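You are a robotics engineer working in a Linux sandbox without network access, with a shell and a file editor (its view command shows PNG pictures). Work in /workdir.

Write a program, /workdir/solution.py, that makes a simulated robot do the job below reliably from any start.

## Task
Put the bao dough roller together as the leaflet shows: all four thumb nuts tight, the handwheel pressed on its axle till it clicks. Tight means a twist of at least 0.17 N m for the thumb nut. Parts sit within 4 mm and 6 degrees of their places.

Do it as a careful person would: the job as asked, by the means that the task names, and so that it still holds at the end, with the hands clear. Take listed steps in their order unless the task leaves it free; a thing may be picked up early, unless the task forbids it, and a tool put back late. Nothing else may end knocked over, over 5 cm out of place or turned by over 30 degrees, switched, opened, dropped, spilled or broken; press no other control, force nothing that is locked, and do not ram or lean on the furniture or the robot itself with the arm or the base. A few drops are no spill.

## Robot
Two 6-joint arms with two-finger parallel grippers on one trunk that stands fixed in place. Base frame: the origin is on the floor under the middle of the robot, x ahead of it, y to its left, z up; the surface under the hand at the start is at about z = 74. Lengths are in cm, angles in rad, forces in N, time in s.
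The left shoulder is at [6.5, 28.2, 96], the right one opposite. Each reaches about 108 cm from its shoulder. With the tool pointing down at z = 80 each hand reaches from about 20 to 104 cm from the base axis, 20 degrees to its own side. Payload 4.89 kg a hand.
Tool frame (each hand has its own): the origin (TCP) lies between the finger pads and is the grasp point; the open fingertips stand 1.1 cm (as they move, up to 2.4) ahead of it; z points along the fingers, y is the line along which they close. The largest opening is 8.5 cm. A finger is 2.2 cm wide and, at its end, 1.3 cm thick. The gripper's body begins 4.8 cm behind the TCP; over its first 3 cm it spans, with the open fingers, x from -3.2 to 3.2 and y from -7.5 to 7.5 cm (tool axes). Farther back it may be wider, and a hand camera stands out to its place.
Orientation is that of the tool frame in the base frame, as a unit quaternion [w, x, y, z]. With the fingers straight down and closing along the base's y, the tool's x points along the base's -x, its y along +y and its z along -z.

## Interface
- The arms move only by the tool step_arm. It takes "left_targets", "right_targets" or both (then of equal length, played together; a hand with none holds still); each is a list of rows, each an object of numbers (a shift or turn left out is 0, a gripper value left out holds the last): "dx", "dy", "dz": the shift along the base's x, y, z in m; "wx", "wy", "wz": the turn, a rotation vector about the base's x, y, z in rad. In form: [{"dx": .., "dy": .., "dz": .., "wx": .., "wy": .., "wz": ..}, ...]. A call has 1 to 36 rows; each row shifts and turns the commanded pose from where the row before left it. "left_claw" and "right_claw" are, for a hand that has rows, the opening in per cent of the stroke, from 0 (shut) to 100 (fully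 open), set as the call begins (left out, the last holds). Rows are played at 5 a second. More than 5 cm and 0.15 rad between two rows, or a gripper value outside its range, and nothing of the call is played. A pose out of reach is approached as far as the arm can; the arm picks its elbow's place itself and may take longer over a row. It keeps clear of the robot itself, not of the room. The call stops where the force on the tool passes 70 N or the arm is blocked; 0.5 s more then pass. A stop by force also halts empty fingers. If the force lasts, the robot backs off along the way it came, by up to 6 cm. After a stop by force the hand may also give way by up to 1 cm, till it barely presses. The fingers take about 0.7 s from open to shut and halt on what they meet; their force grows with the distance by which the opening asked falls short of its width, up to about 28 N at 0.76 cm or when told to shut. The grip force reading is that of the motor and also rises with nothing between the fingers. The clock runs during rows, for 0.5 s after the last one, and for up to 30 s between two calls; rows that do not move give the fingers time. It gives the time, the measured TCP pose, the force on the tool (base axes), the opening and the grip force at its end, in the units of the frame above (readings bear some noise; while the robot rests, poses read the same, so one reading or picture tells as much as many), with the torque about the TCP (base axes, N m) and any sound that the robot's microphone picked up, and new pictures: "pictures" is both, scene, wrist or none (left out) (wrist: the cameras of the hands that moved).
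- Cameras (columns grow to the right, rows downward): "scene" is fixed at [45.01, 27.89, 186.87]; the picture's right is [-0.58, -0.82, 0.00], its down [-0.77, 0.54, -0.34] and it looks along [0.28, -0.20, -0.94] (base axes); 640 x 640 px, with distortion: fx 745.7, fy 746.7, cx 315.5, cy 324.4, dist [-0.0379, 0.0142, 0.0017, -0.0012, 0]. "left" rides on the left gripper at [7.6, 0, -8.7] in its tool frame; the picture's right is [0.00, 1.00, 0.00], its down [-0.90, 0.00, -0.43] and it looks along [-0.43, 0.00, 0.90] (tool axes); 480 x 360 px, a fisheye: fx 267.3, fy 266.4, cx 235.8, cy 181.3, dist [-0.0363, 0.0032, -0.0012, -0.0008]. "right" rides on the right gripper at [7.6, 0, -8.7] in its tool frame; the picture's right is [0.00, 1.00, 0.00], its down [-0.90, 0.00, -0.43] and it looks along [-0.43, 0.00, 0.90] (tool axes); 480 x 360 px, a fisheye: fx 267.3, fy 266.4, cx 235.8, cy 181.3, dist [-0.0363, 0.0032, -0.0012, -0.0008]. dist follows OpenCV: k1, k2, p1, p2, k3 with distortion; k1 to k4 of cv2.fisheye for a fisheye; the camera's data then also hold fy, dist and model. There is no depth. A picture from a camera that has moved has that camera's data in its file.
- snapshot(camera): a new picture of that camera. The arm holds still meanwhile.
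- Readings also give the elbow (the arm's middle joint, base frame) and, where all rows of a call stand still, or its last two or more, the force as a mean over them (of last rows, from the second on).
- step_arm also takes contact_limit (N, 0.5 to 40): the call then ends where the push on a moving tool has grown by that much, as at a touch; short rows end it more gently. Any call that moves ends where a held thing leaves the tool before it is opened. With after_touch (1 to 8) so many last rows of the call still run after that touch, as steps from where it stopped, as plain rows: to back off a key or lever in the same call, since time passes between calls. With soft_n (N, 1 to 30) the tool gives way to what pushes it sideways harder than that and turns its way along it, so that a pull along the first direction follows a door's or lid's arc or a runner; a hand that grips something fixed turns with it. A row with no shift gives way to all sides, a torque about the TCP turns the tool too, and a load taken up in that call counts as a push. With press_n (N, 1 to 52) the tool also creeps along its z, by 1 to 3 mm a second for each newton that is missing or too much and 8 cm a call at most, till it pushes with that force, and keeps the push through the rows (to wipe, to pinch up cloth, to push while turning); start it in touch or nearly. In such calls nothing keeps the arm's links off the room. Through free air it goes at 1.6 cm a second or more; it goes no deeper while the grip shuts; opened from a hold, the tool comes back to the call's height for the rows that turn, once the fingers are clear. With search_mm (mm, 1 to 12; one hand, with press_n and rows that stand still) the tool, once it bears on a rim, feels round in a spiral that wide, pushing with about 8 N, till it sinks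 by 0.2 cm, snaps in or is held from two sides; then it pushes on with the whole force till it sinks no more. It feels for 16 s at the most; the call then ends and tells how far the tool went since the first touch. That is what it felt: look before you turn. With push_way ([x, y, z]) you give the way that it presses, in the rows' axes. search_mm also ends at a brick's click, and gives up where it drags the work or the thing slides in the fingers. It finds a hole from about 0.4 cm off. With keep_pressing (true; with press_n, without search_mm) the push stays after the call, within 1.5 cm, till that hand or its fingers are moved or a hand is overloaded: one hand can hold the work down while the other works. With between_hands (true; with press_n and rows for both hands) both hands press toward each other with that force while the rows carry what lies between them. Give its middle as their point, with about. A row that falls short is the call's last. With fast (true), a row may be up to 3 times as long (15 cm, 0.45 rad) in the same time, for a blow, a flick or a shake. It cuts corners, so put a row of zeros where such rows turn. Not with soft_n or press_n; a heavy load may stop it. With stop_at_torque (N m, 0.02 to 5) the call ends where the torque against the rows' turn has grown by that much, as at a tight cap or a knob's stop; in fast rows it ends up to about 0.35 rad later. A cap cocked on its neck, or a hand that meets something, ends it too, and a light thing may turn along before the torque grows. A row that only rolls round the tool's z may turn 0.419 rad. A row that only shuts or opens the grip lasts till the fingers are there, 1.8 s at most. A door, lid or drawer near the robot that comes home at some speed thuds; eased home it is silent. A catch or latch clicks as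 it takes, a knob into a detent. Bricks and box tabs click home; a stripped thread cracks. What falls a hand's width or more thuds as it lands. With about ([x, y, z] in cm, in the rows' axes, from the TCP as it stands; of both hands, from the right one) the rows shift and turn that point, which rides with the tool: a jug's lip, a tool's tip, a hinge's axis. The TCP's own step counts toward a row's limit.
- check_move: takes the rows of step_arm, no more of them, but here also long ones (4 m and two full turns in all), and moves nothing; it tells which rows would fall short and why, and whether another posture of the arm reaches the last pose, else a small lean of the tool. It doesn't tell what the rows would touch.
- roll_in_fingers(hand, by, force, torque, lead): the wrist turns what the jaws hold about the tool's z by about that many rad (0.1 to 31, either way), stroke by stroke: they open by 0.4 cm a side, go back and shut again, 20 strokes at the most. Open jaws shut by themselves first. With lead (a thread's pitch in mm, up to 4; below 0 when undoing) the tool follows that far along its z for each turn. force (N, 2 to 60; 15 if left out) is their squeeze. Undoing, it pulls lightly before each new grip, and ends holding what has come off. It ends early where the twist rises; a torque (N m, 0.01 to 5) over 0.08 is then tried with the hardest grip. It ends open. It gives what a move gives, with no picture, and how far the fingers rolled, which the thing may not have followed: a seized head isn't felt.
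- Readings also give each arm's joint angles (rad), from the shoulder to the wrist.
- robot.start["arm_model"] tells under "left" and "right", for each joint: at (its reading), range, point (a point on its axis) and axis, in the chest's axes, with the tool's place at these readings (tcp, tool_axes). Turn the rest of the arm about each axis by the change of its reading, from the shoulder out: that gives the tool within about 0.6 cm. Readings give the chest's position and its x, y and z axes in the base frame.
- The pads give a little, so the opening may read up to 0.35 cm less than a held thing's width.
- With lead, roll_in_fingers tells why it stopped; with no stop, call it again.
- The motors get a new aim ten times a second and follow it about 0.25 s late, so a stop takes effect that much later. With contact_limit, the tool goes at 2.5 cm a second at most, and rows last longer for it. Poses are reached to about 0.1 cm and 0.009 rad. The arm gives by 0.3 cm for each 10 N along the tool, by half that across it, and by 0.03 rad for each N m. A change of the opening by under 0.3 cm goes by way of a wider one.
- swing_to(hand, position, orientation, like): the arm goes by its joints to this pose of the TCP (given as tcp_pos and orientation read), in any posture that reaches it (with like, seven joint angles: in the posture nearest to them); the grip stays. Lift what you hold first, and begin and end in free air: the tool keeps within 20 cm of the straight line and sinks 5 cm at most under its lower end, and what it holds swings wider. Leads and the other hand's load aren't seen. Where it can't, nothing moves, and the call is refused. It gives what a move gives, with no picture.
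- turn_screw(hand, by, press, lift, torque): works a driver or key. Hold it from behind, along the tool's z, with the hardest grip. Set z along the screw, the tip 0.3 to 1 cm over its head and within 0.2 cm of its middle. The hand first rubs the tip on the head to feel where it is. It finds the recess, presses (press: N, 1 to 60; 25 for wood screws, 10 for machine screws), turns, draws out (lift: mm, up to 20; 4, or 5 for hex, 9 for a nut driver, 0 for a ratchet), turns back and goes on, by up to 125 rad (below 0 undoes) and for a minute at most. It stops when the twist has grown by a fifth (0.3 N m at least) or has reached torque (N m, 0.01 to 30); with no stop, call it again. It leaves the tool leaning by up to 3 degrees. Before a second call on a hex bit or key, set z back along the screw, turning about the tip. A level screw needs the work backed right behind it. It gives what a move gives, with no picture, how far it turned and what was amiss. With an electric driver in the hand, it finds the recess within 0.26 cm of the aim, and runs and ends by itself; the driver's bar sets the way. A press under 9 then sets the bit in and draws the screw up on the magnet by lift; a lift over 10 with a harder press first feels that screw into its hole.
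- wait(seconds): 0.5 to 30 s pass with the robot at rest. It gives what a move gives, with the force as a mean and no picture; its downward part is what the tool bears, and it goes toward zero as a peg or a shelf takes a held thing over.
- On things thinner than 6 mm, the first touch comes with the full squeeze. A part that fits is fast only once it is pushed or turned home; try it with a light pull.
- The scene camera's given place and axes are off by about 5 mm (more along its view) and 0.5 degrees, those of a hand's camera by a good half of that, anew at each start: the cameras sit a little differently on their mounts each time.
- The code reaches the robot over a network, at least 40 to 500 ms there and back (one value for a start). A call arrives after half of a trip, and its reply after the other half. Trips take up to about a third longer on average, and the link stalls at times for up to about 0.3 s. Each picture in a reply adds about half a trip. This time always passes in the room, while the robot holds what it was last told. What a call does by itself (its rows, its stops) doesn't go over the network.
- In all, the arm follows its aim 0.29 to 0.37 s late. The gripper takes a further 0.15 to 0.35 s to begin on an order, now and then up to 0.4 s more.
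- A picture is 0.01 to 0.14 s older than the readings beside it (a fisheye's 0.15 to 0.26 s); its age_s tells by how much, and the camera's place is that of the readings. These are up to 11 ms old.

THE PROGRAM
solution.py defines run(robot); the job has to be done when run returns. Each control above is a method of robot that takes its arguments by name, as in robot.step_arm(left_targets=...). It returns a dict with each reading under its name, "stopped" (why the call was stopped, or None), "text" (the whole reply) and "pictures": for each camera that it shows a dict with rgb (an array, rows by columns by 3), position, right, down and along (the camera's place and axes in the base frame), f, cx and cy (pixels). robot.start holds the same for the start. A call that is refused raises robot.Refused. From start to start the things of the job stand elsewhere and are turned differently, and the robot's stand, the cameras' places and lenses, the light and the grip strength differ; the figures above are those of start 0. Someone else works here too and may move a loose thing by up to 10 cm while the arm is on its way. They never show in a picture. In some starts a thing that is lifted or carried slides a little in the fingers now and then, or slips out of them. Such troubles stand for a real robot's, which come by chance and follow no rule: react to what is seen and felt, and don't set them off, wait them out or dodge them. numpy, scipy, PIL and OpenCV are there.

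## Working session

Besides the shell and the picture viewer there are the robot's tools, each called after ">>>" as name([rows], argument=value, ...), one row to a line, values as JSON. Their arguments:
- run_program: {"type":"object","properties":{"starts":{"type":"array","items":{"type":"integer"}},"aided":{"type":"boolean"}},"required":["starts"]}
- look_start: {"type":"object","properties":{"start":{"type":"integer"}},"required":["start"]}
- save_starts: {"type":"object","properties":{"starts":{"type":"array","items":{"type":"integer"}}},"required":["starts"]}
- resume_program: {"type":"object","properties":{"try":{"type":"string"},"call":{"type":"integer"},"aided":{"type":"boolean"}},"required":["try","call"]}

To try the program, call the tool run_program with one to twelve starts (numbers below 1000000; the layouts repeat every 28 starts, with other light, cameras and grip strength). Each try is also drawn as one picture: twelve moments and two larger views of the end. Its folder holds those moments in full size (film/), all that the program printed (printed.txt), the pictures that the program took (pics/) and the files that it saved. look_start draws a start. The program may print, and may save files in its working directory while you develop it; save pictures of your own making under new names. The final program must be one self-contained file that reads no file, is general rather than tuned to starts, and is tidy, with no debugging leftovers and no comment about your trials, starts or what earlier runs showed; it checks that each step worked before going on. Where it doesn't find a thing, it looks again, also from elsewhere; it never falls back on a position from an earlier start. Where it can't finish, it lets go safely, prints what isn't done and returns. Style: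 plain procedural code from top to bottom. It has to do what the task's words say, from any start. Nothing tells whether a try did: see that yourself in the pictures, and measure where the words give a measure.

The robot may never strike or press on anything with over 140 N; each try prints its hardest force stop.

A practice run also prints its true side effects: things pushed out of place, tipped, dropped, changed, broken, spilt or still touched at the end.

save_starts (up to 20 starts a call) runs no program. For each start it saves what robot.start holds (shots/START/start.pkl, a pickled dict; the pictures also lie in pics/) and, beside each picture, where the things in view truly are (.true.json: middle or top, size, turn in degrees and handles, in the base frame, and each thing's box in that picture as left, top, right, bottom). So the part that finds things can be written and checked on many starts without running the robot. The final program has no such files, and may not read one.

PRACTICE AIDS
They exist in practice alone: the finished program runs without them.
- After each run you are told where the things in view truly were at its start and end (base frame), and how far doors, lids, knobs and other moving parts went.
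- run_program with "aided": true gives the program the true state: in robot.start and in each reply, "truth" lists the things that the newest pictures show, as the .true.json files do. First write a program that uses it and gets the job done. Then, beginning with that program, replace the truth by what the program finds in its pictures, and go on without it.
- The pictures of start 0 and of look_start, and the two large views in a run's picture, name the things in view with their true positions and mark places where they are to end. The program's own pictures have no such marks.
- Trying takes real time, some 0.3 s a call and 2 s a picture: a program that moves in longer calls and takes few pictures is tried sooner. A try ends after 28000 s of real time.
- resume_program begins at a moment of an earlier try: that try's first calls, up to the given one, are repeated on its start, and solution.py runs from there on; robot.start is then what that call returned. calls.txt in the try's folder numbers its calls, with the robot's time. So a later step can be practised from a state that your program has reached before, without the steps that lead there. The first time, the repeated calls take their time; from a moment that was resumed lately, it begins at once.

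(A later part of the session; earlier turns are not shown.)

```bash
cd /workdir; cat src/g_act.py
```

```text
# ---------------------------------------------------------------- handling

IN_HAND = (0.03, 0.02, 0.4, 0.01, 0.04, 0.003)
IN_SEAT = (0.2, 0.2, 0.25, 0.03, 0.03, 0.02)
ON_STUD = (0.03, 0.03, 0.4, 0, 0, 0)
TIGHT, PITCH, THREAD_START = 0.24, 1.25, 0.75


def over(seat, height):
    return seat @ shift(0, 0, height)


def sight(thing, views, leeway=ON_TABLE):
    """Correct the thing's pose from new views; the last of them must show it about where it should be."""
    pose = fit(thing, thing["pose"], views, leeway, others(thing))[0]
    support = fit(thing, pose, views[-1:], 0.2 * np.array(leeway), others(thing))[1]
    off = length(pose[:3, 3] - thing["pose"][:3, 3])
    dev.log("    sight", thing["name"], pose[:3, 3], "off", round(off, 3), "support", round(support, 2), dev.err({**thing, "pose": pose}))  #dev
    dev.overlay(views[-1], thing, pose, f"s{support:.2f} o{off:.2f}")  #dev
    if support < 0.33 or off > 1:
        raise Trouble(f"the {thing['name']} is not where it should be")
    thing["pose"] = pose


def pick(thing, plan):
    """Close the fingers on the thing. Gives the load: the plan with the thing and its pose in the tool's frame."""
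    hand, grip = plan["hand"], plan["grip"]["pose"]
    thing["disturbed"] = True
    use(hand)
    travel(hand, aloft(thing["pose"] @ grip), gap=plan["gap"])
    views = [look(hand, lifted(thing["pose"] @ grip, 6))]
    sight(thing, views)
    views.append(look(hand, thing["pose"] @ grip, step=0.6, contact_limit=6))
    sight(thing, views)
    go(hand, thing["pose"] @ grip)
    go(hand, gap=0, rest=1, gain=0)
    go(hand, rest=2, gain=0)
    dev.log("    gap", finger_gap(hand), state["reading"][hand + "_gripper_force"], state["reading"][hand + "_force"])  #dev
    if not holding(plan):
        go(hand, gap=plan["gap"], rest=1, gain=0)
        raise Trouble(f"the fingers missed the {thing['name']}")
    off = (inv(tool(hand)) @ thing["pose"] @ grip)[:3, 3]
    state["load"] = {**plan, "thing": thing, "held": shift(off * [1, 0, 1]) @ inv(grip),
                     "home": thing["pose"] if stands(thing) else plan["seat"]}
    return state["load"]


def stands(thing):
    return thing["pose"][2, 2] > 0.9999 and thing["pose"][2, 3] < TABLE + 0.51


def holding(plan):
    return max(plan["grip"]["width"] - 0.5, 0.12) < finger_gap(plan["hand"]) < plan["grip"]["width"] + 0.4


def check_hold(load, view):
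    """See how the thing sits in the fingers now: it may have slid down, sagged or fallen out."""
    hand, thing = load["hand"], load["thing"]
    if not holding(load):
        dev.log("    LOST", finger_gap(hand), [q for q in state["reading"].get("truth", []) if q["name"] == thing["name"]])  #dev
        raise Trouble(f"the {thing['name']} has slipped out")
    axes = view["tool"] @ shift(0, 0, tip_length(finger_gap(hand)) - 0.6)
    level = unit(np.cross(axes[:3, 1], Z))
    axes[:3, :3] = np.c_[level, axes[:3, 1], np.cross(level, axes[:3, 1])]
    pose, support = fit(thing, view["tool"] @ load["held"], [view], IN_HAND, (), axes)
    dev.log("    in hand", (pose - view["tool"] @ load["held"])[:3, 3], rotvec(inv(view["tool"]) @ pose @ inv(load["held"])), "support", round(support, 2), "gap", finger_gap(hand), dev.err({**thing, "pose": pose}), "prior", dev.err({**thing, "pose": view["tool"] @ load["held"]}))  #dev
    dev.overlay(view, thing, pose, f"h{support:.2f}")  #dev
    if support > 0.3:
        load["held"] = inv(view["tool"]) @ pose


def tool_for(load, pose):
    return pose @ inv(load["held"])


def height_over(load, seat):
    return (inv(seat) @ tool(load["hand"]) @ load["held"])[2, 3]


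def bring(load, pose):
    """Carry the load to this pose, no higher than it takes to pass over everything, and look at it there."""
    hand, thing = load["hand"], load["thing"]
    points = np.vstack([hand_shape(load["grip"]["width"])[1][::4], corners(thing["name"], load["held"])[::2]])
    path = [state["aim"][hand]] + way(state["aim"][hand], tool_for(load, pose), 2.5)
    heights = []
    for at in path:
        swept = carry(at, points)
        lift = LOW - swept[:, 2].min()
        while gap_to(others(thing), swept + lift * Z).min() < 1.3:
            lift += 0.7
        heights.append(at[2, 3] + lift)
    heights = maximum_filter1d([path[0][2, 3], *heights, path[-1][2, 3]], 5)[1:-1]
    heights = np.minimum(np.maximum.accumulate(heights), np.maximum.accumulate(heights[::-1])[::-1])
    raised = [lifted(at, height - at[2, 3]) for at, height in zip(path, heights)]
    go(hand, raised[0], step=0.8, contact_limit=20)
    dev.carry(load, raised)  #dev
    check_hold(load, look(hand, *raised[1:], path[-1], step=2.8))


def release(load, wider=0.5):
    """Open the fingers and draw back. Gives a view of the thing."""
    hand = load["hand"]
    go(hand, gap=load["grip"]["width"] + wider, rest=1, gain=0)
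    state["load"] = None
    go(hand, lifted(state["aim"][hand], 2), step=1)
    return look(hand, lifted(tool(hand), 4))


def set_down(load, spot):
    """Put the load down on the table. Gives a view of it."""
    bring(load, lifted(spot, 4.5))
    if not move(load["hand"], tool_for(load, lifted(spot, 1)), step=0.6, contact_limit=6):
        move(load["hand"], tool_for(load, lifted(spot, -0.5)), step=0.15, contact_limit=4)
    load["thing"]["pose"] = spot
    return release(load, load["gap"] - load["grip"]["width"])


def approach(load, pose):
    """Bring the load along its z to the pose in short stages, so that the arm's steady error is averaged out."""
    for k in range(1, 6):
        if move(load["hand"], tool_for(load, over(pose, 0.3 * (5 - k))), gain=1 / k, contact_limit=10):
            break


def lower(load, seat, height, step, limit):
    """Lower the load to this height over the seat, or till it bears on something. Gives the height reached."""
    hand = load["hand"]
    move(hand, tool_for(load, over(seat, height)), step=step, gain=0.2, contact_limit=limit)
    dev.log("    down", (inv(seat) @ tool(hand) @ load["held"])[:3, 3], state["reading"][hand + "_force"])  #dev
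    if height_over(load, seat) > height + 0.55 or not holding(load):
        check_hold(load, look(hand, gain=0))
    return height_over(load, seat)


def spiral(load, k):
    return load["seat"] @ shift(load["play"] * np.sqrt(k) * np.array([np.cos(2.4 * k), np.sin(2.4 * k), 0]))


def insert(load, goal, beyond, limit):
    """Lower the load to the goal height over its seat, feeling round for the way wherever it catches."""
    bring(load, over(load["seat"], load["entry"] + 2))
    approach(load, over(load["seat"], load["entry"] + 0.3))
    for k in range(12):
        height = lower(load, spiral(load, k), goal - beyond, 0.15, limit)
        if height < goal + load["snug"] + 0.025 * k:
            return
        move(load["hand"], tool_for(load, over(spiral(load, k + 1), height + 0.5)), step=0.3, contact_limit=15)
    raise Trouble(f"the {load['name']} does not go in")


def check_seat(thing, seat, views):
    thing["pose"] = seat
    sight(thing, views, IN_SEAT)
    points = thing["edges"][:, :3]
    off = carry(inv(seat) @ thing["pose"], points) - points
    dev.log("    seated", (inv(seat) @ thing["pose"])[:3, 3], np.degrees(rotvec(inv(seat) @ thing["pose"])), "top", off[:, 2].max().round(2), "side", length(off[:, :2]).max().round(2))  #dev
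    return off[:, 2].max() < 0.36 and length(off[:, :2]).max() < 0.55


def put(load):
    """Thread the thing onto its studs or pins, or lay it into its bed, and see that it sits."""
    hand = load["hand"]
    insert(load, load["drop"], 0.1 if load["drop"] else 0.25, 10)
    load["thing"]["pose"] = load["seat"]
    views = [release(load)]
    above = aloft(tool(hand))
    views.append(look(hand, above, max((above @ shift(0, y, 0) for y in (-7, 7)), key=lambda p: spare_reach(hand, p))))
    if not check_seat(load["thing"], load["seat"], views):
        raise Trouble(f"the {load['name']} does not sit right")


def screw(load):
    """Set the nut on its stud and run it down till the twist twice rises to the torque asked for."""
    hand, thing, seat = load["hand"], load["thing"], load["seat"]
    if not begun(thing, load):
        insert(load, THREAD_START, 0.45, 6)
        if height_over(load, seat) < THREAD_START - 0.3:
            for key in ("held", "home"):
                load[key] = load[key] @ shift(0, 0, 1.4) @ turn(np.pi * X)
            raise Trouble("the thumb nut is upside down and misses the thread")
    tight = 0
    for _ in range(9):
        thing["pose"] = over(seat, max(height_over(load, seat), 0))
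        state["load"] = None
        reading = order("roll_in_fingers", hand=hand, by=12.5, force=15, torque=TIGHT, lead=PITCH)
        dev.text(height_over(load, seat), yaw_and_lean(tool(hand))[0], yaw_and_lean(state["aim"][hand])[0])  #dev
        tight = tight + 1 if "rose to the torque" in (reading["stopped"] or "") else 0
        state["aim"][hand] = tool(hand)
        sight(thing, [look(hand, gain=0)], ON_STUD)
        height = (inv(seat) @ thing["pose"])[2, 3]
        if tight == 2:
            break
        load["held"] = inv(load["grip"]["pose"])
        go(hand, tool_for(load, over(seat, max(height, 0.1))), step=0.2, contact_limit=8)
    if tight < 2 or height > THREAD_START:
        raise Trouble("the thumb nut does not run down")
    go(hand, lifted(state["aim"][hand], 3), step=1)


def press(load):
    """Push the handwheel onto the axle till it clicks, try it with a light pull, and leave the roller centred."""
    hand, seat, clear = load["hand"], load["seat"], load["entry"] + 2.2
    outward = seat[:3, 2]
    if not begun(load["thing"], load):
        bring(load, over(seat, clear))
        approach(load, over(seat, load["entry"] + 0.6))
    for k in range(4):
        lower(load, spiral(load, k), 0.1, 0.1, 6)
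        order("step_arm", **{hand + "_targets": [{"dx": 0}] * 10}, press_n=25, search_mm=4, push_way=(-outward).tolist())
        dev.text(height_over(load, seat), list(state["reading"]))  #dev
        state["aim"][hand] = tool(hand)
        stopped = move(hand, shift(1.6 * outward) @ tool(hand), step=0.06, contact_limit=4)
        dev.text(height_over(load, seat))  #dev
        if stopped and state["clicked"] and holding(load):
            go(hand, shift(-0.3 * outward) @ tool(hand), step=0.1)
            go(hand, gap=7, rest=1, gain=0)
            state["load"] = None
            look(hand, tool(hand) @ shift(0, 0, -6), step=1)  #dev
            return go(hand, tool(hand) @ shift(0, 0, -6), step=1)
        check_hold(load, look(hand, gain=0))
    move(hand, tool_for(load, over(seat, clear)), step=0.3, contact_limit=10)
    raise Trouble("the handwheel does not click on")


# ---------------------------------------------------------------- the job

def let_go():
    """Put down what a hand still holds, and raise both hands."""
    load = state["load"]
    if load:
        hand = load["hand"]
        move(hand, rest=4, gain=0)
        load["thing"]["pose"] = tool(hand) @ load["held"]
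        if holding(load):
            try:
                set_down(load, load["home"])
            except Trouble as trouble:
                print(trouble)
                load["thing"]["pose"] = tool(hand) @ load["held"]
                move(hand, gap=load["gap"], rest=1, gain=0)
    state["load"] = None
    for hand in SIDE:
        if tool(hand)[2, 3] < HIGH - 1:
            move(hand, aloft(tool(hand)), step=1, contact_limit=15)


def begun(thing, step):
    """Whether the thing is already in line with its seat and no higher than its entry."""
    off = inv(step["seats"][0]) @ thing["pose"]
    return length(off[:2, 3]) < 0.5 and off[2, 2] > 0.98 and off[2, 3] < step["entry"] + 0.2


def set_upright(thing):
    """Stand a fallen part up on the table, in several turns if need be. Gives it as it was found again."""
    for _ in range(4):
        if stands(thing):
            return thing
        plan = plan_righting(thing)
        dev.plan("righting", plan)  #dev
        if plan is None:
            raise Trouble(f"there is no way to take the fallen {thing['name']}")
        set_down(pick(thing, plan), plan["seat"])
        state["things"] = others(thing)
        hunt(thing["name"], plan["seat"])
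        if thing["name"] in missing():
            raise Trouble(f"the {thing['name']} is not to be seen")
        thing = state["things"][-1]
    raise Trouble(f"the {thing['name']} does not stand up")


def stage(thing, step, obstacles):
    """Move the thing to a spot from which it can go straight to its seat."""
    plan = plan_halfway(thing, endings(thing, step), obstacles)
    dev.plan("halfway", plan)  #dev
    if plan is None:
        raise Trouble(f"there is no way to take the {thing['name']}")
    sight(thing, [set_down(pick(thing, plan), plan["seat"])])
    thing["disturbed"] = False


def make_room(steps):
    """Move the parts that could no longer be taken once the roller stands."""
    finished = [thing_at(step["name"], step["seats"][0]) for step in steps[:-1]]
    for step in {step["name"]: step for step in steps[2:]}.values():
        for thing in loose(step["name"]):
            thing = set_upright(thing)
            if not next(takes(thing["pose"], any_grip(thing), [state["things"][0]] + finished), None):
                dev.log("MAKE ROOM", thing["name"])  #dev
                stage(thing, step, finished)


def fit_part(step):
    name, seat = step["name"], step["seats"][0]
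    work = {"thumb nut": screw, "handwheel": press}.get(name, put)
    if not loose(name):
        raise Trouble(f"no {name} is to be seen")
    thing = min(loose(name), key=lambda t: length(t["pose"][:3, 3] - seat[:3, 3]) + 100 * stands(t))
    dev.log("STEP", name, thing["pose"][:3, 3])  #dev
    if begun(thing, step) and work is put:
        found = thing["pose"]
        if check_seat(thing, seat, views_round(middle(name, seat), 9)):
            return thing.update(pose=seat, fitted=True)
        thing["pose"] = found
    finishes = endings(thing, step)
    if begun(thing, step) and work is not put:
        thing["pose"] = over(seat, (inv(seat) @ thing["pose"])[2, 3])
    else:
        thing = set_upright(thing)
        if not next(takes(thing["pose"], finishes, others(thing)), None):
            stage(thing, step, [])
    plan = next(takes(thing["pose"], finishes, others(thing)), None)
    dev.plan("direct", plan)  #dev
    if plan is None:
        raise Trouble(f"there is no way to take the {name}")
    work(pick(thing, plan))
    thing.update(pose=plan["seat"], fitted=True)


def persist(action, *arguments):
    """Try an action; where it fails, let go, look round and try again. Tells whether it worked."""
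    for attempt in range(7):
        try:
            if attempt:
                let_go()
                look_again()
            action(*arguments)
            return True
        except Trouble as trouble:
            print(trouble)
            dev.log("TROUBLE", trouble)  #dev
    return False


def run(robot):
    state.update(robot=robot, reading=robot.start, aim={}, mount={}, things=[], load=None, clicked=False)
    for hand in SIDE:
        state["aim"][hand] = tool(hand)
        state["mount"][hand] = MOUNT
    to_do = steps(np.eye(4))
    try:
        take_stock()
        to_do = steps(state["base"])
        persist(make_room, to_do)
        to_do = dev.select(to_do)  #dev
        while to_do and persist(fit_part, to_do[0]):
            to_do.pop(0)
        let_go()
        for hand in SIDE:
            park(hand)
    except Trouble as trouble:
        print(trouble)
        let_go()
    print("Not fitted: " + ", ".join(step["name"] for step in to_do) if to_do else "The roller is put together.")
```

```bash
cd /workdir; cat tmp/th.py tmp/th2.py tmp/th3.py tmp/devlib.py tmp/x_drop.py tmp/ed.py tmp/build.py tmp/lib.py; ls runs/030_*/h*.pkl runs/028_*/h*.pkl | wc -l; df -h /workdir | tail -1
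```

```text
# offline: re-run hunts from dumps:  th.py [level] files...
import sys; sys.path.insert(0,'tmp')
from lib import *
import time
def load_hunt(f):
    name,last,guesses,spot,reach,light,things,truth=pickle.load(open(f,'rb'))
    views=[{**l,'image':cv2.GaussianBlur(l['rgb'].astype(np.float32),(0,0),0.6),'unexplained':np.ones_like(l['clear'])} for l in light]
    state.update(things=[{**thing_at(n,p),'fitted':ft} for n,p,ft in things],reading={'truth':truth})
    return name,last,guesses,spot,reach,views
if __name__=='__main__':
  dev.level=int(sys.argv[1]); ims=[]
  for f in sys.argv[2:]:
    name,last,guesses,spot,reach,views=load_hunt(f); t=time.time()
    area=search_area(views,spot[:2]-reach,spot[:2]+reach,state['things'])
    th=find_fallen(name,area,state['things'],guesses)
    print(f,len(views),'views',th and (middle(name,th['pose']),th['pose'][2,:3]),f'{time.time()-t:.0f}s')
    if th: ims+=[draw(v,[(th,th['pose'])],size=300,others=state['things']) for v in views[-3:]]
  if ims: sheet(ims,'tmp/a.png',6)
import sys; sys.path.insert(0,'tmp')
from th import *
cv2.setNumThreads(1)
out=[]; dev.log=lambda *a,level=1: out.append(a) if level==1 else None
for f in sys.argv[1:]:
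    name,last,guesses,spot,reach,views=load_hunt(f); t=time.time()
    if reach<10: continue
    area=search_area(views,spot[:2]-reach,spot[:2]+reach,state['things'])
    out.clear(); th=find_fallen(name,area,state['things'],guesses)
    print(f[9:-4],name,*(out[-1][4:] if out else ['-']),f'{time.time()-t:.0f}s',flush=True)
import sys; sys.path.insert(0,'tmp')
from th import *
cv2.setNumThreads(1)
out=[]; dev.log=lambda *a,level=1: out.append(a) if level==1 else None
for f in sys.argv[1:]:
    name,last,guesses,spot,reach,views=load_hunt(f); t=time.time()
    if reach>10: continue
    area=search_area(views,spot[:2]-reach,spot[:2]+reach,state['things'])
    out.clear(); th=find_fallen(name,area,state['things'],guesses)
    print(f[9:-4],name,*(out[-1][4:] if out else ['-']),f'{time.time()-t:.0f}s',flush=True)
import pickle, time, types, sys
np.set_printoptions(precision=3, suppress=True, linewidth=200)
dev = types.SimpleNamespace(level=1, n=0, t0=time.time(), lines=[])
def _log(*a, level=1):
    if level > dev.level: return
    t = state.get("reading", {}).get("t", 0) if "state" in globals() else 0
    with open("log.txt", "a") as f:
        print(f"[{t:7.1f} c{dev.n}]", *a, file=f)
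dev.log = _log
def _draw(view, bodies, s=3, others=(), crop=True, size=None, gamma=0.8):
    im = cv2.resize((255 * (view['rgb'] / 255.) ** gamma).astype(np.uint8), None, fx=s, fy=s, interpolation=cv2.INTER_CUBIC)
    allp = []
    for shape, pose in bodies:
        e = visible_edges(view, shape, pose, others)
        if not len(e): continue
        px = (project(view, carry(pose, e[:, :3])) + 0.5) * s - 0.5; allp.append(px)
        for p in px: cv2.circle(im, (int(p[0] * 8), int(p[1] * 8)), 8, (0, 255, 0), -1, cv2.LINE_AA, 3)
    if crop and allp:
        a = np.vstack(allp); c = (a.min(0) + a.max(0)) / 2; r = (a.max(0) - a.min(0)).max() / 2 + 20 * s
        im = cv2.getRectSubPix(im, (int(2 * r), int(2 * r)), (float(c[0]), float(c[1])))
    if size: im = cv2.resize(im, (size, size) if crop else (size, size * 3 // 4), interpolation=cv2.INTER_AREA)
    return im
dev.draw = _draw
def _sheet(ims, path, cols=4):
    h = max(i.shape[0] for i in ims); w = max(i.shape[1] for i in ims)
    M = np.zeros((h * ((len(ims) + cols - 1) // cols), w * cols, 3), np.uint8)
    for k, i in enumerate(ims): M[(k // cols) * h:(k // cols) * h + i.shape[0], (k % cols) * w:(k % cols) * w + i.shape[1]] = i
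    cv2.imwrite(path, M[:, :, ::-1])
dev.sheet = _sheet
dev.keep = True
dev.tiles = []
dev.last = None
def _truth_pose(q):
    n = q['name']; yaw = np.radians(q['yaw']); c = np.array(q['centre'])
    return c
def _err(t):
    T = state["reading"].get("truth") or []
    T = [q for q in T if q["name"] == t["name"]]
    if not T: return ""
    h = {"dough tray": 1.1, "feed shelf": 1.0, "brass block": 1.3, "white block": 2, "black block": 1.2, "wooden roller": 1.8,
         "steel roller": 1.8, "finger guard": 1.0, "thumb nut": 0.7, "handwheel": 2.1}[t["name"]]
    c = carry(t["pose"], [0, -1.2 * (t["name"] == "steel roller"), h])
    q = min(T, key=lambda q: length(c - q["centre"]))
    return f"err {(c - q['centre']).round(2)} tilt {q['tilt']}"
dev.err = _err
def _overlay(view, shape, pose, text):
    light = {k: v for k, v in view.items() if k not in ("image", "clear", "unexplained")}
    if dev.keep: pickle.dump((light, shape["name"], pose, text, [(t["name"], t["pose"]) for t in others(shape)]), open(f"v{dev.n:04d}_{len(dev.tiles):03d}.pkl", "wb"))
    im = _draw(view, [(shape, pose)], s=3, size=320)
    cv2.putText(im, f"c{dev.n} {text}", (3, 14), 0, 0.5, (255, 0, 255), 1, cv2.LINE_AA)
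    cv2.imwrite(f"o{dev.n:04d}_{len(dev.tiles):03d}.jpg", im[:, :, ::-1]); dev.tiles.append(0)
dev.overlay = _overlay
def _plan(kind, p):
    if p is None: return dev.log("  plan", kind, None)
    dev.log("  plan", kind, p["hand"], "tilt", round(np.degrees(p["grip"].get("tilt", 0))), "width", p["grip"]["width"], "gap", round(p["gap"], 1), "drop", round(p.get("drop", 0), 1), "seat", p["seat"][:3, 3], "up", p["seat"][2, :3], "cost", round(p["cost"], 2))
dev.plan = _plan
def _text(*a):
    r = state["reading"]
    skip = ("chest", "truth", "t:", "left_joint", "right_joint", "left_elbow", "right_elbow", "left_orient", "right_orient")
    dev.log("    TEXT", *a, " | ".join(l for l in r["text"].splitlines() if not l.startswith(skip))[:900])
dev.text = _text

dev.select = lambda steps: steps[:dev.last]
dev.carry = lambda load, path: dev.log("    carry", len(path), "heights", np.array([corners(load["thing"]["name"], p @ load["held"])[:, 2].min() - TABLE for p in path[::3]]).round(0))
def _keep_hunt(name, last, guesses, spot, reach, views):
    light = [{k: v for k, v in view.items() if k not in ("image", "clear", "unexplained")} for view in views]
    for l, v in zip(light, views): l["clear"] = v["clear"].astype(np.uint8)
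    pickle.dump((name, last, guesses, spot, reach, light, [(t["name"], t["pose"], t["fitted"]) for t in state["things"]], state["reading"].get("truth")), open(f"h{dev.n:04d}.pkl", "wb"))
dev.keep_hunt = _keep_hunt
_carry = dev.carry
dev.dropped = set()
def _dropper(load, path):
    _carry(load, path)
    if not hasattr(dev, "rng"):
        dev.rng = np.random.default_rng(int(1000 * abs(state["robot"].start["left_tcp_pos"][0]) + DROP_SEED))
    key = sum(t["fitted"] for t in state["things"])
    if key in dev.dropped or "lie" in load or "seats" not in load or dev.rng.random() > DROP_P.get(load["thing"]["name"], 0.3):
        return
    dev.dropped.add(key)
    k = int(dev.rng.uniform(0.15, 1.0) * len(path))
    hand = load["hand"]
    k0 = max(0, k - 3)
    if k0: go(hand, *path[1:k0 + 1], step=2.8)
    move(hand, *path[k0:k + 1], step=2.8, gap=load["grip"]["width"] + 1.2, gain=0)
    move(hand, gap=0, rest=3, gain=0)
    dev.log("DROPPED", load["thing"]["name"], "at", (tool(hand) @ load["held"])[:3, 3], k, len(path))
    raise Trouble("test drop")
dev.carry = _dropper
DROP_P, DROP_SEED = {"finger guard": 0.7, "handwheel": 0.7, "thumb nut": 0.25, "feed shelf": 0.5}, 2
def sub(p,a,b,n=1):
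    p='/workdir/src/'+p+'.py' if '/' not in p else p
    s=open(p).read(); assert a in s,(p,a); open(p,'w').write(s.replace(a,b,n))
import sys,glob,re
# usage: build.py [final] [last=N] [resume=path] [extra=file]
opt=dict(a.split('=') if '=' in a else (a,1) for a in sys.argv[1:])
files=['a_geom','b_parts','c_vision','c2_find','d_motion','e_plan','f_look','g_act']
src=[open(f'/workdir/src/{f}.py').read() for f in files]
if 'final' in opt:
    text=''.join(l for l in ''.join(src).splitlines(True) if not l.rstrip().endswith('#dev'))
else:
    text=src[0]+'\n'+open('/workdir/tmp/devlib.py').read()+f"\ndev.last={opt.get('last')}\n"+''.join(src[1:])
    if 'extra' in opt: text+='\n'+open(opt['extra']).read()
open('/workdir/solution.py','w').write(text)
compile(text,'solution.py','exec')
print(len(text.splitlines()),'lines')
import re
for f in ('src/a_geom.py','tmp/devlib.py','src/b_parts.py','src/c_vision.py','src/c2_find.py','src/d_motion.py','src/e_plan.py','src/f_look.py','src/g_act.py'): exec(compile(open('/workdir/'+f).read(),f,'exec'))
dev.log=lambda *a,level=1: print(*a) if level<=dev.level else None
draw,sheet=dev.draw,dev.sheet
import glob,json
MOUNT=nudge(np.array([7.63,0,-8.68,-0.3487,-0.3487,1.5415]))
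def loadpic(path):
    c=json.load(open(path+'.json')); c['rgb']=cv2.imread(path+'.png')[:,:,::-1].copy(); return c
def truth_pose(q):
    n=q['name']; yaw=np.radians(q['yaw']); c=np.array(q['centre'])
    if 'block' in n or n in('dough tray','feed shelf','finger guard'): yaw+=np.pi/2
    P=shift(c[0],c[1],74.5 if 'roller' in n else 74)@turn(yaw*Z)
    if n=='steel roller': P=P@shift(0,1.2,0)
    return P
def loadv(f):
    light,name,pose,text,oth=pickle.load(open(f,'rb'))
    v=dict(light); v['image']=cv2.GaussianBlur(v['rgb'].astype(np.float32),(0,0),0.6); v['unexplained']=np.ones((360,480),np.uint8)
    return v,name,pose,text,[{**SHAPES[n],'name':n,'pose':p} for n,p in oth]
313
/dev/vda        252G  4.2G   77G   6% /
```

```bash
cd /workdir; for d in runs/030_*; do echo == $d; grep -E "DROPPED|TROUBLE|fallen" $d/log.txt | cut -c1-190 | head -32; done
```

```text
== runs/030_start43
[  187.7 c58] DROPPED feed shelf at [69.249  3.643 87.129] 16 18
[  187.7 c58] TROUBLE test drop
[  238.4 c73]     fallen feed shelf [67.14   2.196 75.5  ] up [-0.011  0.073 -0.997] 0.74 err [ 0.04 -0.    0.1 ] tilt 176
[  286.5 c76]     fallen feed shelf [67.124  2.206 75.506] up [-0.003  0.074 -0.997] 0.73 err [0.02 0.01 0.11] tilt 176
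[  357.2 c93]     fallen feed shelf [85.084 29.572 75.071] up [0.009 0.004 1.   ] 0.76 err [-0.02 -0.03  0.07] tilt 0
[  389.8 c96]     fallen feed shelf [85.091 29.578 74.988] up [ 0.006 -0.002  1.   ] 0.69 err [-0.01 -0.02 -0.01] tilt 0
[  446.6 c117] TROUBLE the brass block is not where it should be
[  500.2 c131]     fallen brass block [57.344 20.897 75.425] up [-0.013  0.008  1.   ] 0.8 err [ 0.04 -0.    0.13] tilt 0
[  530.0 c134]     fallen brass block [57.334 20.903 75.411] up [-0.002 -0.002  1.   ] 0.79 err [0.03 0.   0.11] tilt 0
[  747.1 c221] DROPPED white block at [74.351 26.871 76.46 ] 4 19
[  747.1 c221] TROUBLE test drop
[  800.9 c236]     fallen white block [74.218 33.939 76.072] up [-0.01  -0.035  0.999] 0.65 err [-0.08  0.04  0.07] tilt 0
[  831.6 c239]     fallen white block [74.273 33.878 76.072] up [ 0. -0.  1.] 0.69 err [-0.03 -0.02  0.07] tilt 0
[  954.8 c288] DROPPED black block at [70.637 14.54  84.89 ] 5 11
[  954.8 c288] TROUBLE test drop
[ 1004.7 c303]     fallen black block [68.263 17.991 75.288] up [-0.003  0.011  1.   ] 0.8 err [ 0.06 -0.01  0.09] tilt 0
[ 1032.0 c306]     fallen black block [68.277 17.964 75.288] up [-0.006  0.02   1.   ] 0.81 err [ 0.08 -0.04  0.09] tilt 0
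[ 1142.0 c353] DROPPED finger guard at [74.68   1.959 87.53 ] 11 12
[ 1142.0 c353] TROUBLE test drop
[ 1194.3 c369]     fallen finger guard [74.392  2.06  75.652] up [-0.015 -0.     1.   ] 0.54 err [-0.6   4.76 -9.88] tilt 22
[ 1231.7 c372]     fallen finger guard [74.252  1.612 89.229] up [ 0.571  0.756 -0.32 ] 0.17 err [0.01 4.37 3.37] tilt 22
[ 1268.5 c381]     fallen finger guard [97.588 -4.194 81.106] up [-0.027 -0.831  0.556] 0.48 err [23.25 -1.49 -4.05] tilt 22
[ 1311.3 c384]     fallen finger guard [ 98.72  -17.866  80.296] up [ 0.954  0.299 -0.011] 0.17 err [ 23.29 -15.84  -5.31] tilt 22
[ 1359.9 c394]     fallen finger guard [97.648 -4.131 81.024] up [-0.01  -0.831  0.556] 0.47 err [23.31 -1.42 -4.13] tilt 22
[ 1359.9 c394] TROUBLE no finger guard is to be seen
[ 1450.5 c414]     fallen finger guard [99.11   0.361 77.427] up [ 0.758 -0.011  0.653] 0.49 err [24.72  3.07 -7.65] tilt 22
[ 1498.3 c418]     fallen finger guard [100.105   0.083  78.005] up [0.863 0.021 0.504] 0.0 err [25.8   2.79 -7.19] tilt 22
[ 1549.6 c427]     fallen finger guard [99.856 -2.092 76.991] up [-0.831 -0.026 -0.555] 0.5 err [24.19  0.6  -9.05] tilt 22
[ 1596.2 c430]     fallen finger guard [101.068  -2.392  77.53 ] up [-0.955  0.175  0.24 ] 0 err [26.56  0.31 -7.88] tilt 22
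[ 1596.2 c430] TROUBLE no finger guard is to be seen
[ 1680.7 c451]     fallen finger guard [99.42  -1.372 77.193] up [-0.796  0.056 -0.603] 0.49 err [23.78  1.32 -8.89] tilt 22
[ 1724.2 c454]     fallen finger guard [99.309 -1.45  77.128] up [ 0.797 -0.023 -0.603] 0.01 err [23.67  1.27 -8.95] tilt 22
== runs/030_start46
[  223.3 c75] DROPPED brass block at [77.121 21.437 78.611] 1 9
[  223.3 c75] TROUBLE test drop
[  275.7 c90]     fallen brass block [77.463 22.683 75.391] up [0.001 0.011 1.   ] 0.79 err [-0.04  0.08  0.09] tilt 0
[  306.9 c93]     fallen brass block [77.454 22.664 75.371] up [-0.001 -0.006  1.   ] 0.77 err [-0.05  0.06  0.07] tilt 0
[  382.4 c120] TROUBLE the left hand was stopped: stopped in row 9 (left hand): the held thing left the tool; the commanded pose is now the measured one
[  430.7 c135]     fallen brass block [69.264 20.531 75.379] up [ 0.008 -0.006  1.   ] 0.77 err [-0.04  0.03  0.08] tilt 0
[  459.0 c138]     fallen brass block [69.268 20.5   75.402] up [-0.003 -0.013  1.   ] 0.79 err [-0.03 -0.    0.1 ] tilt 0
[  488.3 c147] DROPPED brass block at [70.754 14.961 86.98 ] 3 12
[  488.3 c147] TROUBLE test drop
[  536.9 c162]     fallen brass block [68.722 22.933 75.434] up [ 0.013 -0.002  1.   ] 0.73 err [0.02 0.03 0.13] tilt 0
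[  570.9 c165]     fallen brass block [68.741 22.942 75.394] up [0.003 0.012 1.   ] 0.76 err [0.04 0.04 0.09] tilt 0
[  877.3 c290] DROPPED black block at [74.486  0.04  87.58 ] 16 17
[  877.3 c290] TROUBLE test drop
[  926.7 c305]     fallen black block [66.665  4.55  80.22 ] up [ 0.008 -0.01  -1.   ] 0.81 err [-0.03 -0.05  0.12] tilt 180
[  954.5 c308]     fallen black block [66.652  4.548 80.228] up [-0.002  0.007 -1.   ] 0.78 err [-0.05 -0.05  0.13] tilt 180
[  976.6 c311] TROUBLE the black block is not where it should be
[ 1028.0 c325]     fallen black block [66.662  4.537 80.218] up [ 0.01   0.018 -1.   ] 0.78 err [-0.04 -0.06  0.12] tilt 180
[ 1053.8 c328]     fallen black block [66.664  4.551 80.234] up [ 0.011  0.009 -1.   ] 0.78 err [-0.04 -0.05  0.13] tilt 180
[ 1111.6 c345]     fallen black block [67.021 28.214 74.876] up [ 0.008  1.    -0.004] 0.79 err [0.02 0.01 0.08] tilt 90
[ 1136.4 c348]     fallen black block [67.002 28.205 74.868] up [-0.006 -1.    -0.004] 0.78 err [0.   0.01 0.07] tilt 90
[ 1190.0 c364]     fallen black block [69.04  28.073 75.312] up [0.014 0.003 1.   ] 0.85 err [ 0.04 -0.03  0.11] tilt 0
[ 1215.7 c367]     fallen black block [69.032 28.078 75.312] up [-0.003 -0.004  1.   ] 0.83 err [ 0.03 -0.02  0.11] tilt 0
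[ 1288.2 c396] DROPPED finger guard at [76.92 -5.62 87.03] 9 21
[ 1288.2 c396] TROUBLE test drop
[ 1337.7 c411]     fallen finger guard [77.584 -8.931 75.155] up [ 0.047 -0.     0.999] 0.8 err [-0.    0.03  0.07] tilt 3
[ 1383.5 c414]     fallen finger guard [77.586 -8.943 75.138] up [-0.044 -0.001  0.999] 0.77 err [-0.    0.02  0.05] tilt 3
[ 1897.2 c494] DROPPED thumb nut at [75.26   8.557 87.04 ] 8 12
[ 1897.2 c494] TROUBLE test drop
[ 1946.4 c509]     fallen thumb nut [73.738  2.953 85.074] up [ 0.021  0.001 -1.   ] 0.69 err [0.04 0.05 0.16] tilt 0
[ 1968.2 c512]     fallen thumb nut [73.672  2.911 84.979] up [-0.06  -0.009  0.998] 0.75 err [-0.03  0.    0.09] tilt 0
[ 2021.1 c528]     fallen thumb nut [73.048 27.936 74.711] up [-0.012 -0.022  1.   ] 0.85 err [0.06 0.04 0.03] tilt 0
[ 2044.6 c531]     fallen thumb nut [73.045 27.931 74.762] up [0.019 0.002 1.   ] 0.82 err [0.04 0.03 0.08] tilt 0
== runs/030_start47
[  106.5 c20] TROUBLE the dough tray is not where it should be
[  158.0 c34]     fallen dough tray [96.895 18.83  75.111] up [ 0.046 -0.008  0.999] 0.66 err [-0.    0.02 -0.  ] tilt 0
[  190.6 c37]     fallen dough tray [96.903 18.833 75.127] up [0.026 0.001 1.   ] 0.68 err [0.   0.03 0.01] tilt 0
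[  219.5 c47] DROPPED dough tray at [94.341 15.89  76.973] 4 17
[  219.5 c47] TROUBLE test drop
[  273.4 c62]     fallen dough tray [96.339 18.399 75.559] up [ 0.022 -0.081  0.996] 0.72 err [-0.07 -0.01  0.04] tilt 4
[  305.4 c65]     fallen dough tray [96.318 18.381 75.565] up [ 0.021 -0.076  0.997] 0.67 err [-0.09 -0.02  0.05] tilt 4
[  360.7 c81]     fallen dough tray [69.154 39.991 75.093] up [0.07  0.012 0.997] 0.69 err [ 0.06 -0.02 -0.03] tilt 0
[  388.3 c84]     fallen dough tray [69.143 39.994 75.087] up [-0.035 -0.006  0.999] 0.65 err [ 0.04 -0.01 -0.03] tilt 0
[  453.6 c111] DROPPED feed shelf at [87.554 29.94  77.94 ] 3 16
[  453.6 c111] TROUBLE test drop
[  504.7 c126]     fallen feed shelf [91.118 35.755 74.856] up [-0.012  0.03   0.999] 0.66 err [ 0.02 -0.05 -0.14] tilt 0
[  552.8 c129]     fallen feed shelf [91.112 35.761 74.98 ] up [ 0.006 -0.013  1.   ] 0.64 err [ 0.01 -0.04 -0.02] tilt 0
[  908.2 c284] DROPPED black block at [82.072 17.834 87.109] 5 9
[  908.2 c284] TROUBLE test drop
[  955.5 c299]     fallen black block [79.876 27.898 74.825] up [ 0.012  1.    -0.024] 0.74 err [-0.02 -0.    0.03] tilt 90
[  985.3 c302]     fallen black block [79.87  27.896 74.855] up [-0.009 -1.    -0.029] 0.71 err [-0.03 -0.    0.06] tilt 90
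[ 1043.2 c319]     fallen black block [84.971 30.088 75.253] up [0.005 0.008 1.   ] 0.8 err [-0.03 -0.01  0.05] tilt 0
[ 1067.3 c322]     fallen black block [84.971 30.041 75.253] up [-0.002 -0.038  0.999] 0.8 err [-0.03 -0.06  0.05] tilt 0
[ 1169.2 c369] DROPPED finger guard at [ 89.062 -17.288  77.348] 8 20
[ 1169.2 c369] TROUBLE test drop
[ 1220.4 c384]     fallen finger guard [ 91.324 -23.771  75.572] up [-0.008  0.117  0.993] 0.78 err [ 0.07 -0.05  0.06] tilt 7
[ 1259.7 c387]     fallen finger guard [ 91.312 -23.755  75.582] up [-0.007  0.117  0.993] 0.75 err [ 0.06 -0.03  0.07] tilt 7
[ 1288.7 c390]     fallen thumb nut [ 80.323 -14.619  76.539] up [-0.001 -0.999  0.041] 0.46 err [-10.36  -6.16   1.83] tilt 0
[ 1324.2 c400]     fallen thumb nut [ 77.586 -34.241  75.927] up [-0.016  0.677  0.736] 0.46 err [-0.25  0.5   1.2 ] tilt 0
[ 1379.2 c410]     fallen thumb nut [90.669 -8.591 74.877] up [ 0.012 -0.015 -1.   ] 0.74 err [-0.03 -0.09  0.16] tilt 0
[ 1425.2 c413]     fallen thumb nut [ 80.016 -14.346  76.031] up [ 0.002 -0.997  0.08 ] 0.48 err [-10.69  -5.8    1.32] tilt 0
[ 1446.2 c416]     fallen thumb nut [ 80.207 -13.844  75.859] up [-0.     0.993 -0.117] 0.31 err [-10.49  -5.39   1.18] tilt 0
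[ 1493.1 c431]     fallen finger guard [ 90.982 -26.011  75.515] up [0.042 0.086 0.995] 0.82 err [-0.05  0.02  0.06] tilt 5
[ 1530.6 c434]     fallen finger guard [ 90.983 -26.006  75.537] up [0.034 0.086 0.996] 0.79 err [-0.04  0.02  0.07] tilt 5
[ 1582.5 c449]     fallen finger guard [ 91.135 -25.963  75.488] up [0.036 0.089 0.995] 0.81 err [ 0.01 -0.03  0.03] tilt 5
[ 1622.9 c452]     fallen finger guard [ 91.132 -25.962  75.522] up [-0.036 -0.087  0.996] 0.81 err [ 0.   -0.03  0.06] tilt 5
== runs/030_start49
[  181.7 c61] TROUBLE the dough tray does not go in
[  249.6 c83]     fallen dough tray [91.18  21.645 74.874] up [-0.081  0.002  0.997] 0.57 err [ 0.08  0.03 -0.25] tilt 0
[  284.0 c86]     fallen dough tray [91.152 21.624 75.002] up [-0.012 -0.011  1.   ] 0.56 err [ 0.05  0.02 -0.11] tilt 0
[  318.8 c96] DROPPED dough tray at [83.675  9.641 77.18 ] 9 12
[  318.8 c96] TROUBLE test drop
[  373.0 c111]     fallen dough tray [88.051 14.912 75.71 ] up [ 0.212 -0.006  0.977] 0.71 err [ 0.02 -0.   -0.02] tilt 10
[  398.7 c114]     fallen dough tray [88.023 14.934 75.806] up [-0.202 -0.013  0.979] 0.65 err [-0.01  0.02  0.07] tilt 10
[  454.0 c130]     fallen dough tray [91.301 23.962 74.863] up [ 0.02  -0.003  1.   ] 0.6 err [ 0.1   0.06 -0.25] tilt 0
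[  486.7 c133]     fallen dough tray [91.29  23.974 74.907] up [-0.017  0.001  1.   ] 0.56 err [ 0.09  0.07 -0.21] tilt 0
[  564.2 c161] DROPPED feed shelf at [67.42   6.993 87.016] 14 15
[  564.2 c161] TROUBLE test drop
[  615.0 c176]     fallen feed shelf [56.803  6.186 79.476] up [0.005 0.849 0.529] 0.59 err [-14.2   -2.71  -1.42] tilt 52
[  661.8 c179]     fallen feed shelf [56.799  6.195 79.47 ] up [0.008 0.849 0.529] 0.36 err [-14.2   -2.71  -1.43] tilt 52
[  705.4 c188]     fallen feed shelf [54.529 -0.445 78.315] up [-0.982  0.036  0.185] 0.55 err [-16.47  -9.35  -2.58] tilt 52
[  747.6 c191]     fallen feed shelf [54.689  3.655 80.988] up [-0.394 -0.909  0.134] 0.48 err [-16.31  -5.24   0.09] tilt 52
[  778.9 c195]     fallen feed shelf [54.702  4.082 80.881] up [0.406 0.903 0.14 ] 0.4 err [-16.3   -4.82  -0.02] tilt 52
[  817.5 c204]     fallen feed shelf [54.98   8.292 78.136] up [-0.948  0.001  0.319] 0.51 err [-16.02  -0.61  -2.76] tilt 52
[  864.4 c208]     fallen feed shelf [54.523 -0.922 79.885] up [-0.013  0.99   0.143] 0.52 err [-16.48  -9.82  -1.02] tilt 52
[  902.7 c212]     fallen feed shelf [54.777 -2.213 81.542] up [ 0.423 -0.895  0.139] 0.42 err [-16.22 -11.11   0.64] tilt 52
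[  902.7 c212] TROUBLE no feed shelf is to be seen
[  983.1 c233]     fallen feed shelf [56.512  1.792 77.88 ] up [-0.982  0.049 -0.181] 0.53 err [-14.49  -7.11  -3.02] tilt 52
[ 1029.9 c237]     fallen feed shelf [55.201 -3.536 81.232] up [-0.358  0.911  0.206] 0.51 err [-15.8  -12.44   0.33] tilt 52
[ 1068.9 c241]     fallen feed shelf [54.861 -6.719 80.785] up [-0.334  0.927  0.169] 0.33 err [-16.14 -15.62  -0.12] tilt 52
[ 1112.2 c251]     fallen feed shelf [54.918  5.972 78.088] up [-0.946  0.003  0.323] 0.47 err [-16.08  -2.93  -2.81] tilt 52
[ 1159.0 c255]     fallen feed shelf [54.763  0.429 81.038] up [ 0.487  0.861 -0.151] 0.32 err [-16.24  -8.47   0.14] tilt 52
[ 1159.0 c255] TROUBLE no feed shelf is to be seen
[ 1241.9 c274]     fallen feed shelf [54.582 -0.107 78.629] up [0.982 0.044 0.183] 0.54 err [-16.42  -9.01  -2.27] tilt 52
[ 1284.0 c277]     fallen feed shelf [54.629  4.048 80.761] up [-0.42  -0.897  0.139] 0.53 err [-16.37  -4.85  -0.14] tilt 52
[ 1323.5 c281]     fallen feed shelf [54.691  3.942 81.079] up [0.421 0.897 0.138] 0.45 err [-16.31  -4.96   0.18] tilt 52
[ 1368.9 c290]     fallen feed shelf [97.98  -4.13  78.913] up [-0.014 -0.741 -0.671] 0.39 err [ 26.98 -13.03  -1.99] tilt 52
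[ 1368.9 c290] TROUBLE no feed shelf is to be seen
[ 1460.8 c310]     fallen feed shelf [97.823  1.176 79.052] up [-0.037  0.739 -0.672] 0.46 err [26.82 -7.72 -1.85] tilt 52
== runs/030_start51
[  197.1 c60] DROPPED feed shelf at [71.222 -1.861 86.961] 10 14
[  197.1 c60] TROUBLE test drop
[  243.8 c74]     fallen feed shelf [60.873  2.959 75.161] up [-0.023 -0.008 -1.   ] 0.77 err [-0.03  0.06  0.16] tilt 180
[  291.9 c78]     fallen feed shelf [60.868  2.97  75.064] up [ 0.002  0.001 -1.   ] 0.69 err [-0.03  0.07  0.06] tilt 180
[  320.5 c81]     fallen black block [54.503 -6.912 77.413] up [ 0.893 -0.307 -0.329] 0.49 err [ -5.   -11.01   2.61] tilt 90
[  346.4 c85]     fallen black block [54.548 -6.869 77.543] up [-0.905 -0.269  0.329] 0.29 err [ -4.95 -10.97   2.74] tilt 90
[  381.2 c95]     fallen black block [107.08  -21.116  77.344] up [-0.694  0.01   0.72 ] 0.66 err [ 47.58 -25.22   2.54] tilt 90
[  424.4 c98]     fallen black block [110.967 -28.106  87.139] up [-0.741 -0.642  0.197] 0.71 err [ 51.47 -32.21  12.34] tilt 90
[  446.2 c101]     fallen black block [110.88  -28.103  87.097] up [ 0.752 -0.629 -0.198] 0.33 err [ 51.38 -32.2   12.3 ] tilt 90
[  481.3 c111]     fallen black block [107.131 -19.966  77.223] up [0.683 0.146 0.716] 0.52 err [ 47.63 -24.07   2.42] tilt 90
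[  527.6 c114]     fallen black block [110.411 -28.916  88.408] up [ 0.667  0.291 -0.686] 0.59 err [ 50.91 -33.02  13.61] tilt 90
[  552.5 c117]     fallen black block [110.432 -28.809  88.39 ] up [-0.657 -0.312 -0.686] 0.27 err [ 50.93 -32.91  13.59] tilt 90
[  609.5 c134]     fallen feed shelf [82.964 18.746 74.845] up [-0.029  0.015  0.999] 0.76 err [-0.04 -0.05 -0.15] tilt 0
[  657.8 c137]     fallen feed shelf [82.986 18.754 74.926] up [-0.017  0.001  1.   ] 0.69 err [-0.01 -0.05 -0.07] tilt 0
[  868.7 c223] DROPPED white block at [74.26   1.112 87.63 ] 12 14
[  868.7 c223] TROUBLE test drop
[  914.8 c237]     fallen white block [74.36   9.765 74.839] up [-0.001  1.    -0.012] 0.76 err [-0.04 -0.04  0.04] tilt 90
[  939.4 c240]     fallen white block [74.378  9.76  74.838] up [ 0.001  1.    -0.008] 0.69 err [-0.02 -0.04  0.04] tilt 90
[  972.2 c249]     fallen black block [59.456  4.077 74.877] up [-0.013 -1.     0.006] 0.74 err [-0.04 -0.02  0.08] tilt 90
[ 1018.7 c253]     fallen black block [59.464  4.062 74.846] up [ 0.005 -1.    -0.005] 0.8 err [-0.04 -0.04  0.05] tilt 90
[ 1044.3 c256]     fallen black block [59.467  4.06  74.834] up [ 0.003  1.    -0.009] 0.79 err [-0.03 -0.04  0.03] tilt 90
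[ 1109.4 c273]     fallen white block [72.996 11.987 76.027] up [0.002 0.005 1.   ] 0.83 err [-0.   -0.01  0.03] tilt 0
[ 1137.4 c276]     fallen white block [73.005 11.983 76.043] up [0.002 0.006 1.   ] 0.81 err [ 0.01 -0.02  0.04] tilt 0
[ 1360.6 c363]     fallen black block [65.126 12.012 75.183] up [ 0.006 -0.003  1.   ] 0.87 err [ 0.03  0.01 -0.02] tilt 0
[ 1387.6 c366]     fallen black block [65.112 12.018 75.248] up [ 0.004 -0.007  1.   ] 0.83 err [0.01 0.02 0.05] tilt 0
[ 1529.6 c426] DROPPED finger guard at [ 86.453 -19.295  82.125] 12 20
[ 1529.6 c426] TROUBLE test drop
[ 1580.2 c441]     fallen finger guard [ 91.133 -23.959  75.476] up [ 0.241 -0.004  0.971] 0.72 err [-0.05 -0.02  0.15] tilt 12
[ 1620.1 c444]     fallen finger guard [ 91.147 -23.952  75.479] up [ 0.229 -0.001  0.973] 0.73 err [-0.02 -0.02  0.13] tilt 12
[ 1681.7 c461]     fallen finger guard [74.889 11.974 74.995] up [-0.005  0.001  1.   ] 0.81 err [-0.01 -0.03  0.05] tilt 0
[ 1730.2 c464]     fallen finger guard [74.9   11.975 74.983] up [0.002 0.    1.   ] 0.79 err [ 0.   -0.02  0.04] tilt 0
[ 1807.9 c493] DROPPED thumb nut at [67.384 -4.025 87.06 ] 6 10
== runs/030_start52
[  103.2 c20] TROUBLE the dough tray is not where it should be
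[  153.9 c34]     fallen dough tray [100.617   5.609  75.187] up [0.019 0.018 1.   ] 0.74 err [-0.09  0.01  0.07] tilt 0
[  184.4 c37]     fallen dough tray [100.65   5.62  75.16] up [-0.018 -0.013  1.   ] 0.7 err [-0.05  0.02  0.05] tilt 0
[  246.9 c60] DROPPED dough tray at [85.485  4.056 86.84 ] 14 16
[  246.9 c60] TROUBLE test drop
[  295.3 c75]     fallen dough tray [89.066 17.725 76.614] up [0.317 0.019 0.948] 0.66 err [ 0.02 -0.04  0.07] tilt 20
[  327.2 c78]     fallen dough tray [89.095 17.754 76.55 ] up [-0.319 -0.056  0.946] 0.69 err [ 0.05 -0.02  0.  ] tilt 20
[  379.5 c94]     fallen dough tray [90.941 39.973 74.946] up [ 0.014 -0.004  1.   ] 0.66 err [ 0.04  0.07 -0.17] tilt 0
[  405.2 c97]     fallen dough tray [90.934 39.954 75.01 ] up [0.013 0.009 1.   ] 0.63 err [ 0.04  0.06 -0.1 ] tilt 0
[  470.6 c125] DROPPED feed shelf at [73.569  3.942 86.949] 11 13
[  470.6 c125] TROUBLE test drop
[  516.4 c140]     fallen feed shelf [59.006  4.707 79.938] up [ 0.036 -0.996  0.085] 0.64 err [-20.09  -2.89   1.54] tilt 90
[  562.2 c143]     fallen feed shelf [59.009  4.729 79.942] up [-0.044  0.995  0.085] 0.41 err [-20.09  -2.87   1.54] tilt 90
[  603.5 c152]     fallen feed shelf [104.461 -10.224  77.145] up [ 0.76   0.019 -0.65 ] 0.44 err [ 25.36 -17.82  -1.26] tilt 90
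[  661.8 c162]     fallen feed shelf [105.27   -0.78   77.809] up [-0.724  0.037  0.689] 0.34 err [26.17 -8.38 -0.59] tilt 90
[  661.8 c162] TROUBLE no feed shelf is to be seen
[  747.5 c182]     fallen feed shelf [65.923  2.032 80.218] up [-0.029 -0.967 -0.254] 0.5 err [-13.18  -5.57   1.82] tilt 90
[  793.4 c186]     fallen feed shelf [57.413  4.666 79.815] up [ 0.012 -0.977 -0.215] 0.36 err [-21.69  -2.93   1.41] tilt 90
[  845.6 c195]     fallen feed shelf [106.309   1.421  77.841] up [-0.711 -0.025  0.703] 0.52 err [27.21 -6.18 -0.56] tilt 90
[  892.7 c199]     fallen feed shelf [107.542   1.57   78.234] up [-0.844  0.016  0.536] 0.0 err [28.44 -6.03 -0.17] tilt 90
[  892.7 c199] TROUBLE no feed shelf is to be seen
[  963.7 c218]     fallen feed shelf [65.937 -1.121 80.035] up [ 0.008 -0.967 -0.255] 0.43 err [-13.16  -8.72   1.64] tilt 90
[ 1022.4 c228]     fallen feed shelf [59.285 26.894 77.985] up [-0.983 -0.082  0.167] 0.37 err [-19.81  19.29  -0.41] tilt 90
[ 1022.4 c228] TROUBLE no feed shelf is to be seen
[ 1109.7 c248]     fallen feed shelf [65.949 -2.721 80.23 ] up [ 0.007  0.969 -0.245] 0.45 err [-13.15 -10.32   1.83] tilt 90
[ 1168.0 c258]     fallen feed shelf [106.11    0.183  77.986] up [-0.714 -0.001  0.7  ] 0.5 err [27.01 -7.42 -0.41] tilt 90
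[ 1215.0 c262]     fallen feed shelf [107.373   0.13   78.481] up [-0.85   0.073  0.522] 0.0 err [28.27 -7.47  0.08] tilt 90
[ 1215.0 c262] TROUBLE no feed shelf is to be seen
[ 1282.7 c281]     fallen feed shelf [ 59.245 -28.133  77.882] up [-0.984  0.029  0.176] 0.41 err [-19.86 -35.73  -0.52] tilt 90
[ 1341.1 c291]     fallen feed shelf [104.595  -2.17   77.074] up [-0.763  0.013 -0.647] 0.41 err [25.49 -9.77 -1.33] tilt 90
[ 1341.1 c291] TROUBLE no feed shelf is to be seen
[ 1428.6 c311]     fallen feed shelf [105.468  -4.086  77.244] up [-0.599 -0.028  0.8  ] 0.4 err [ 26.37 -11.69  -1.16] tilt 90
```

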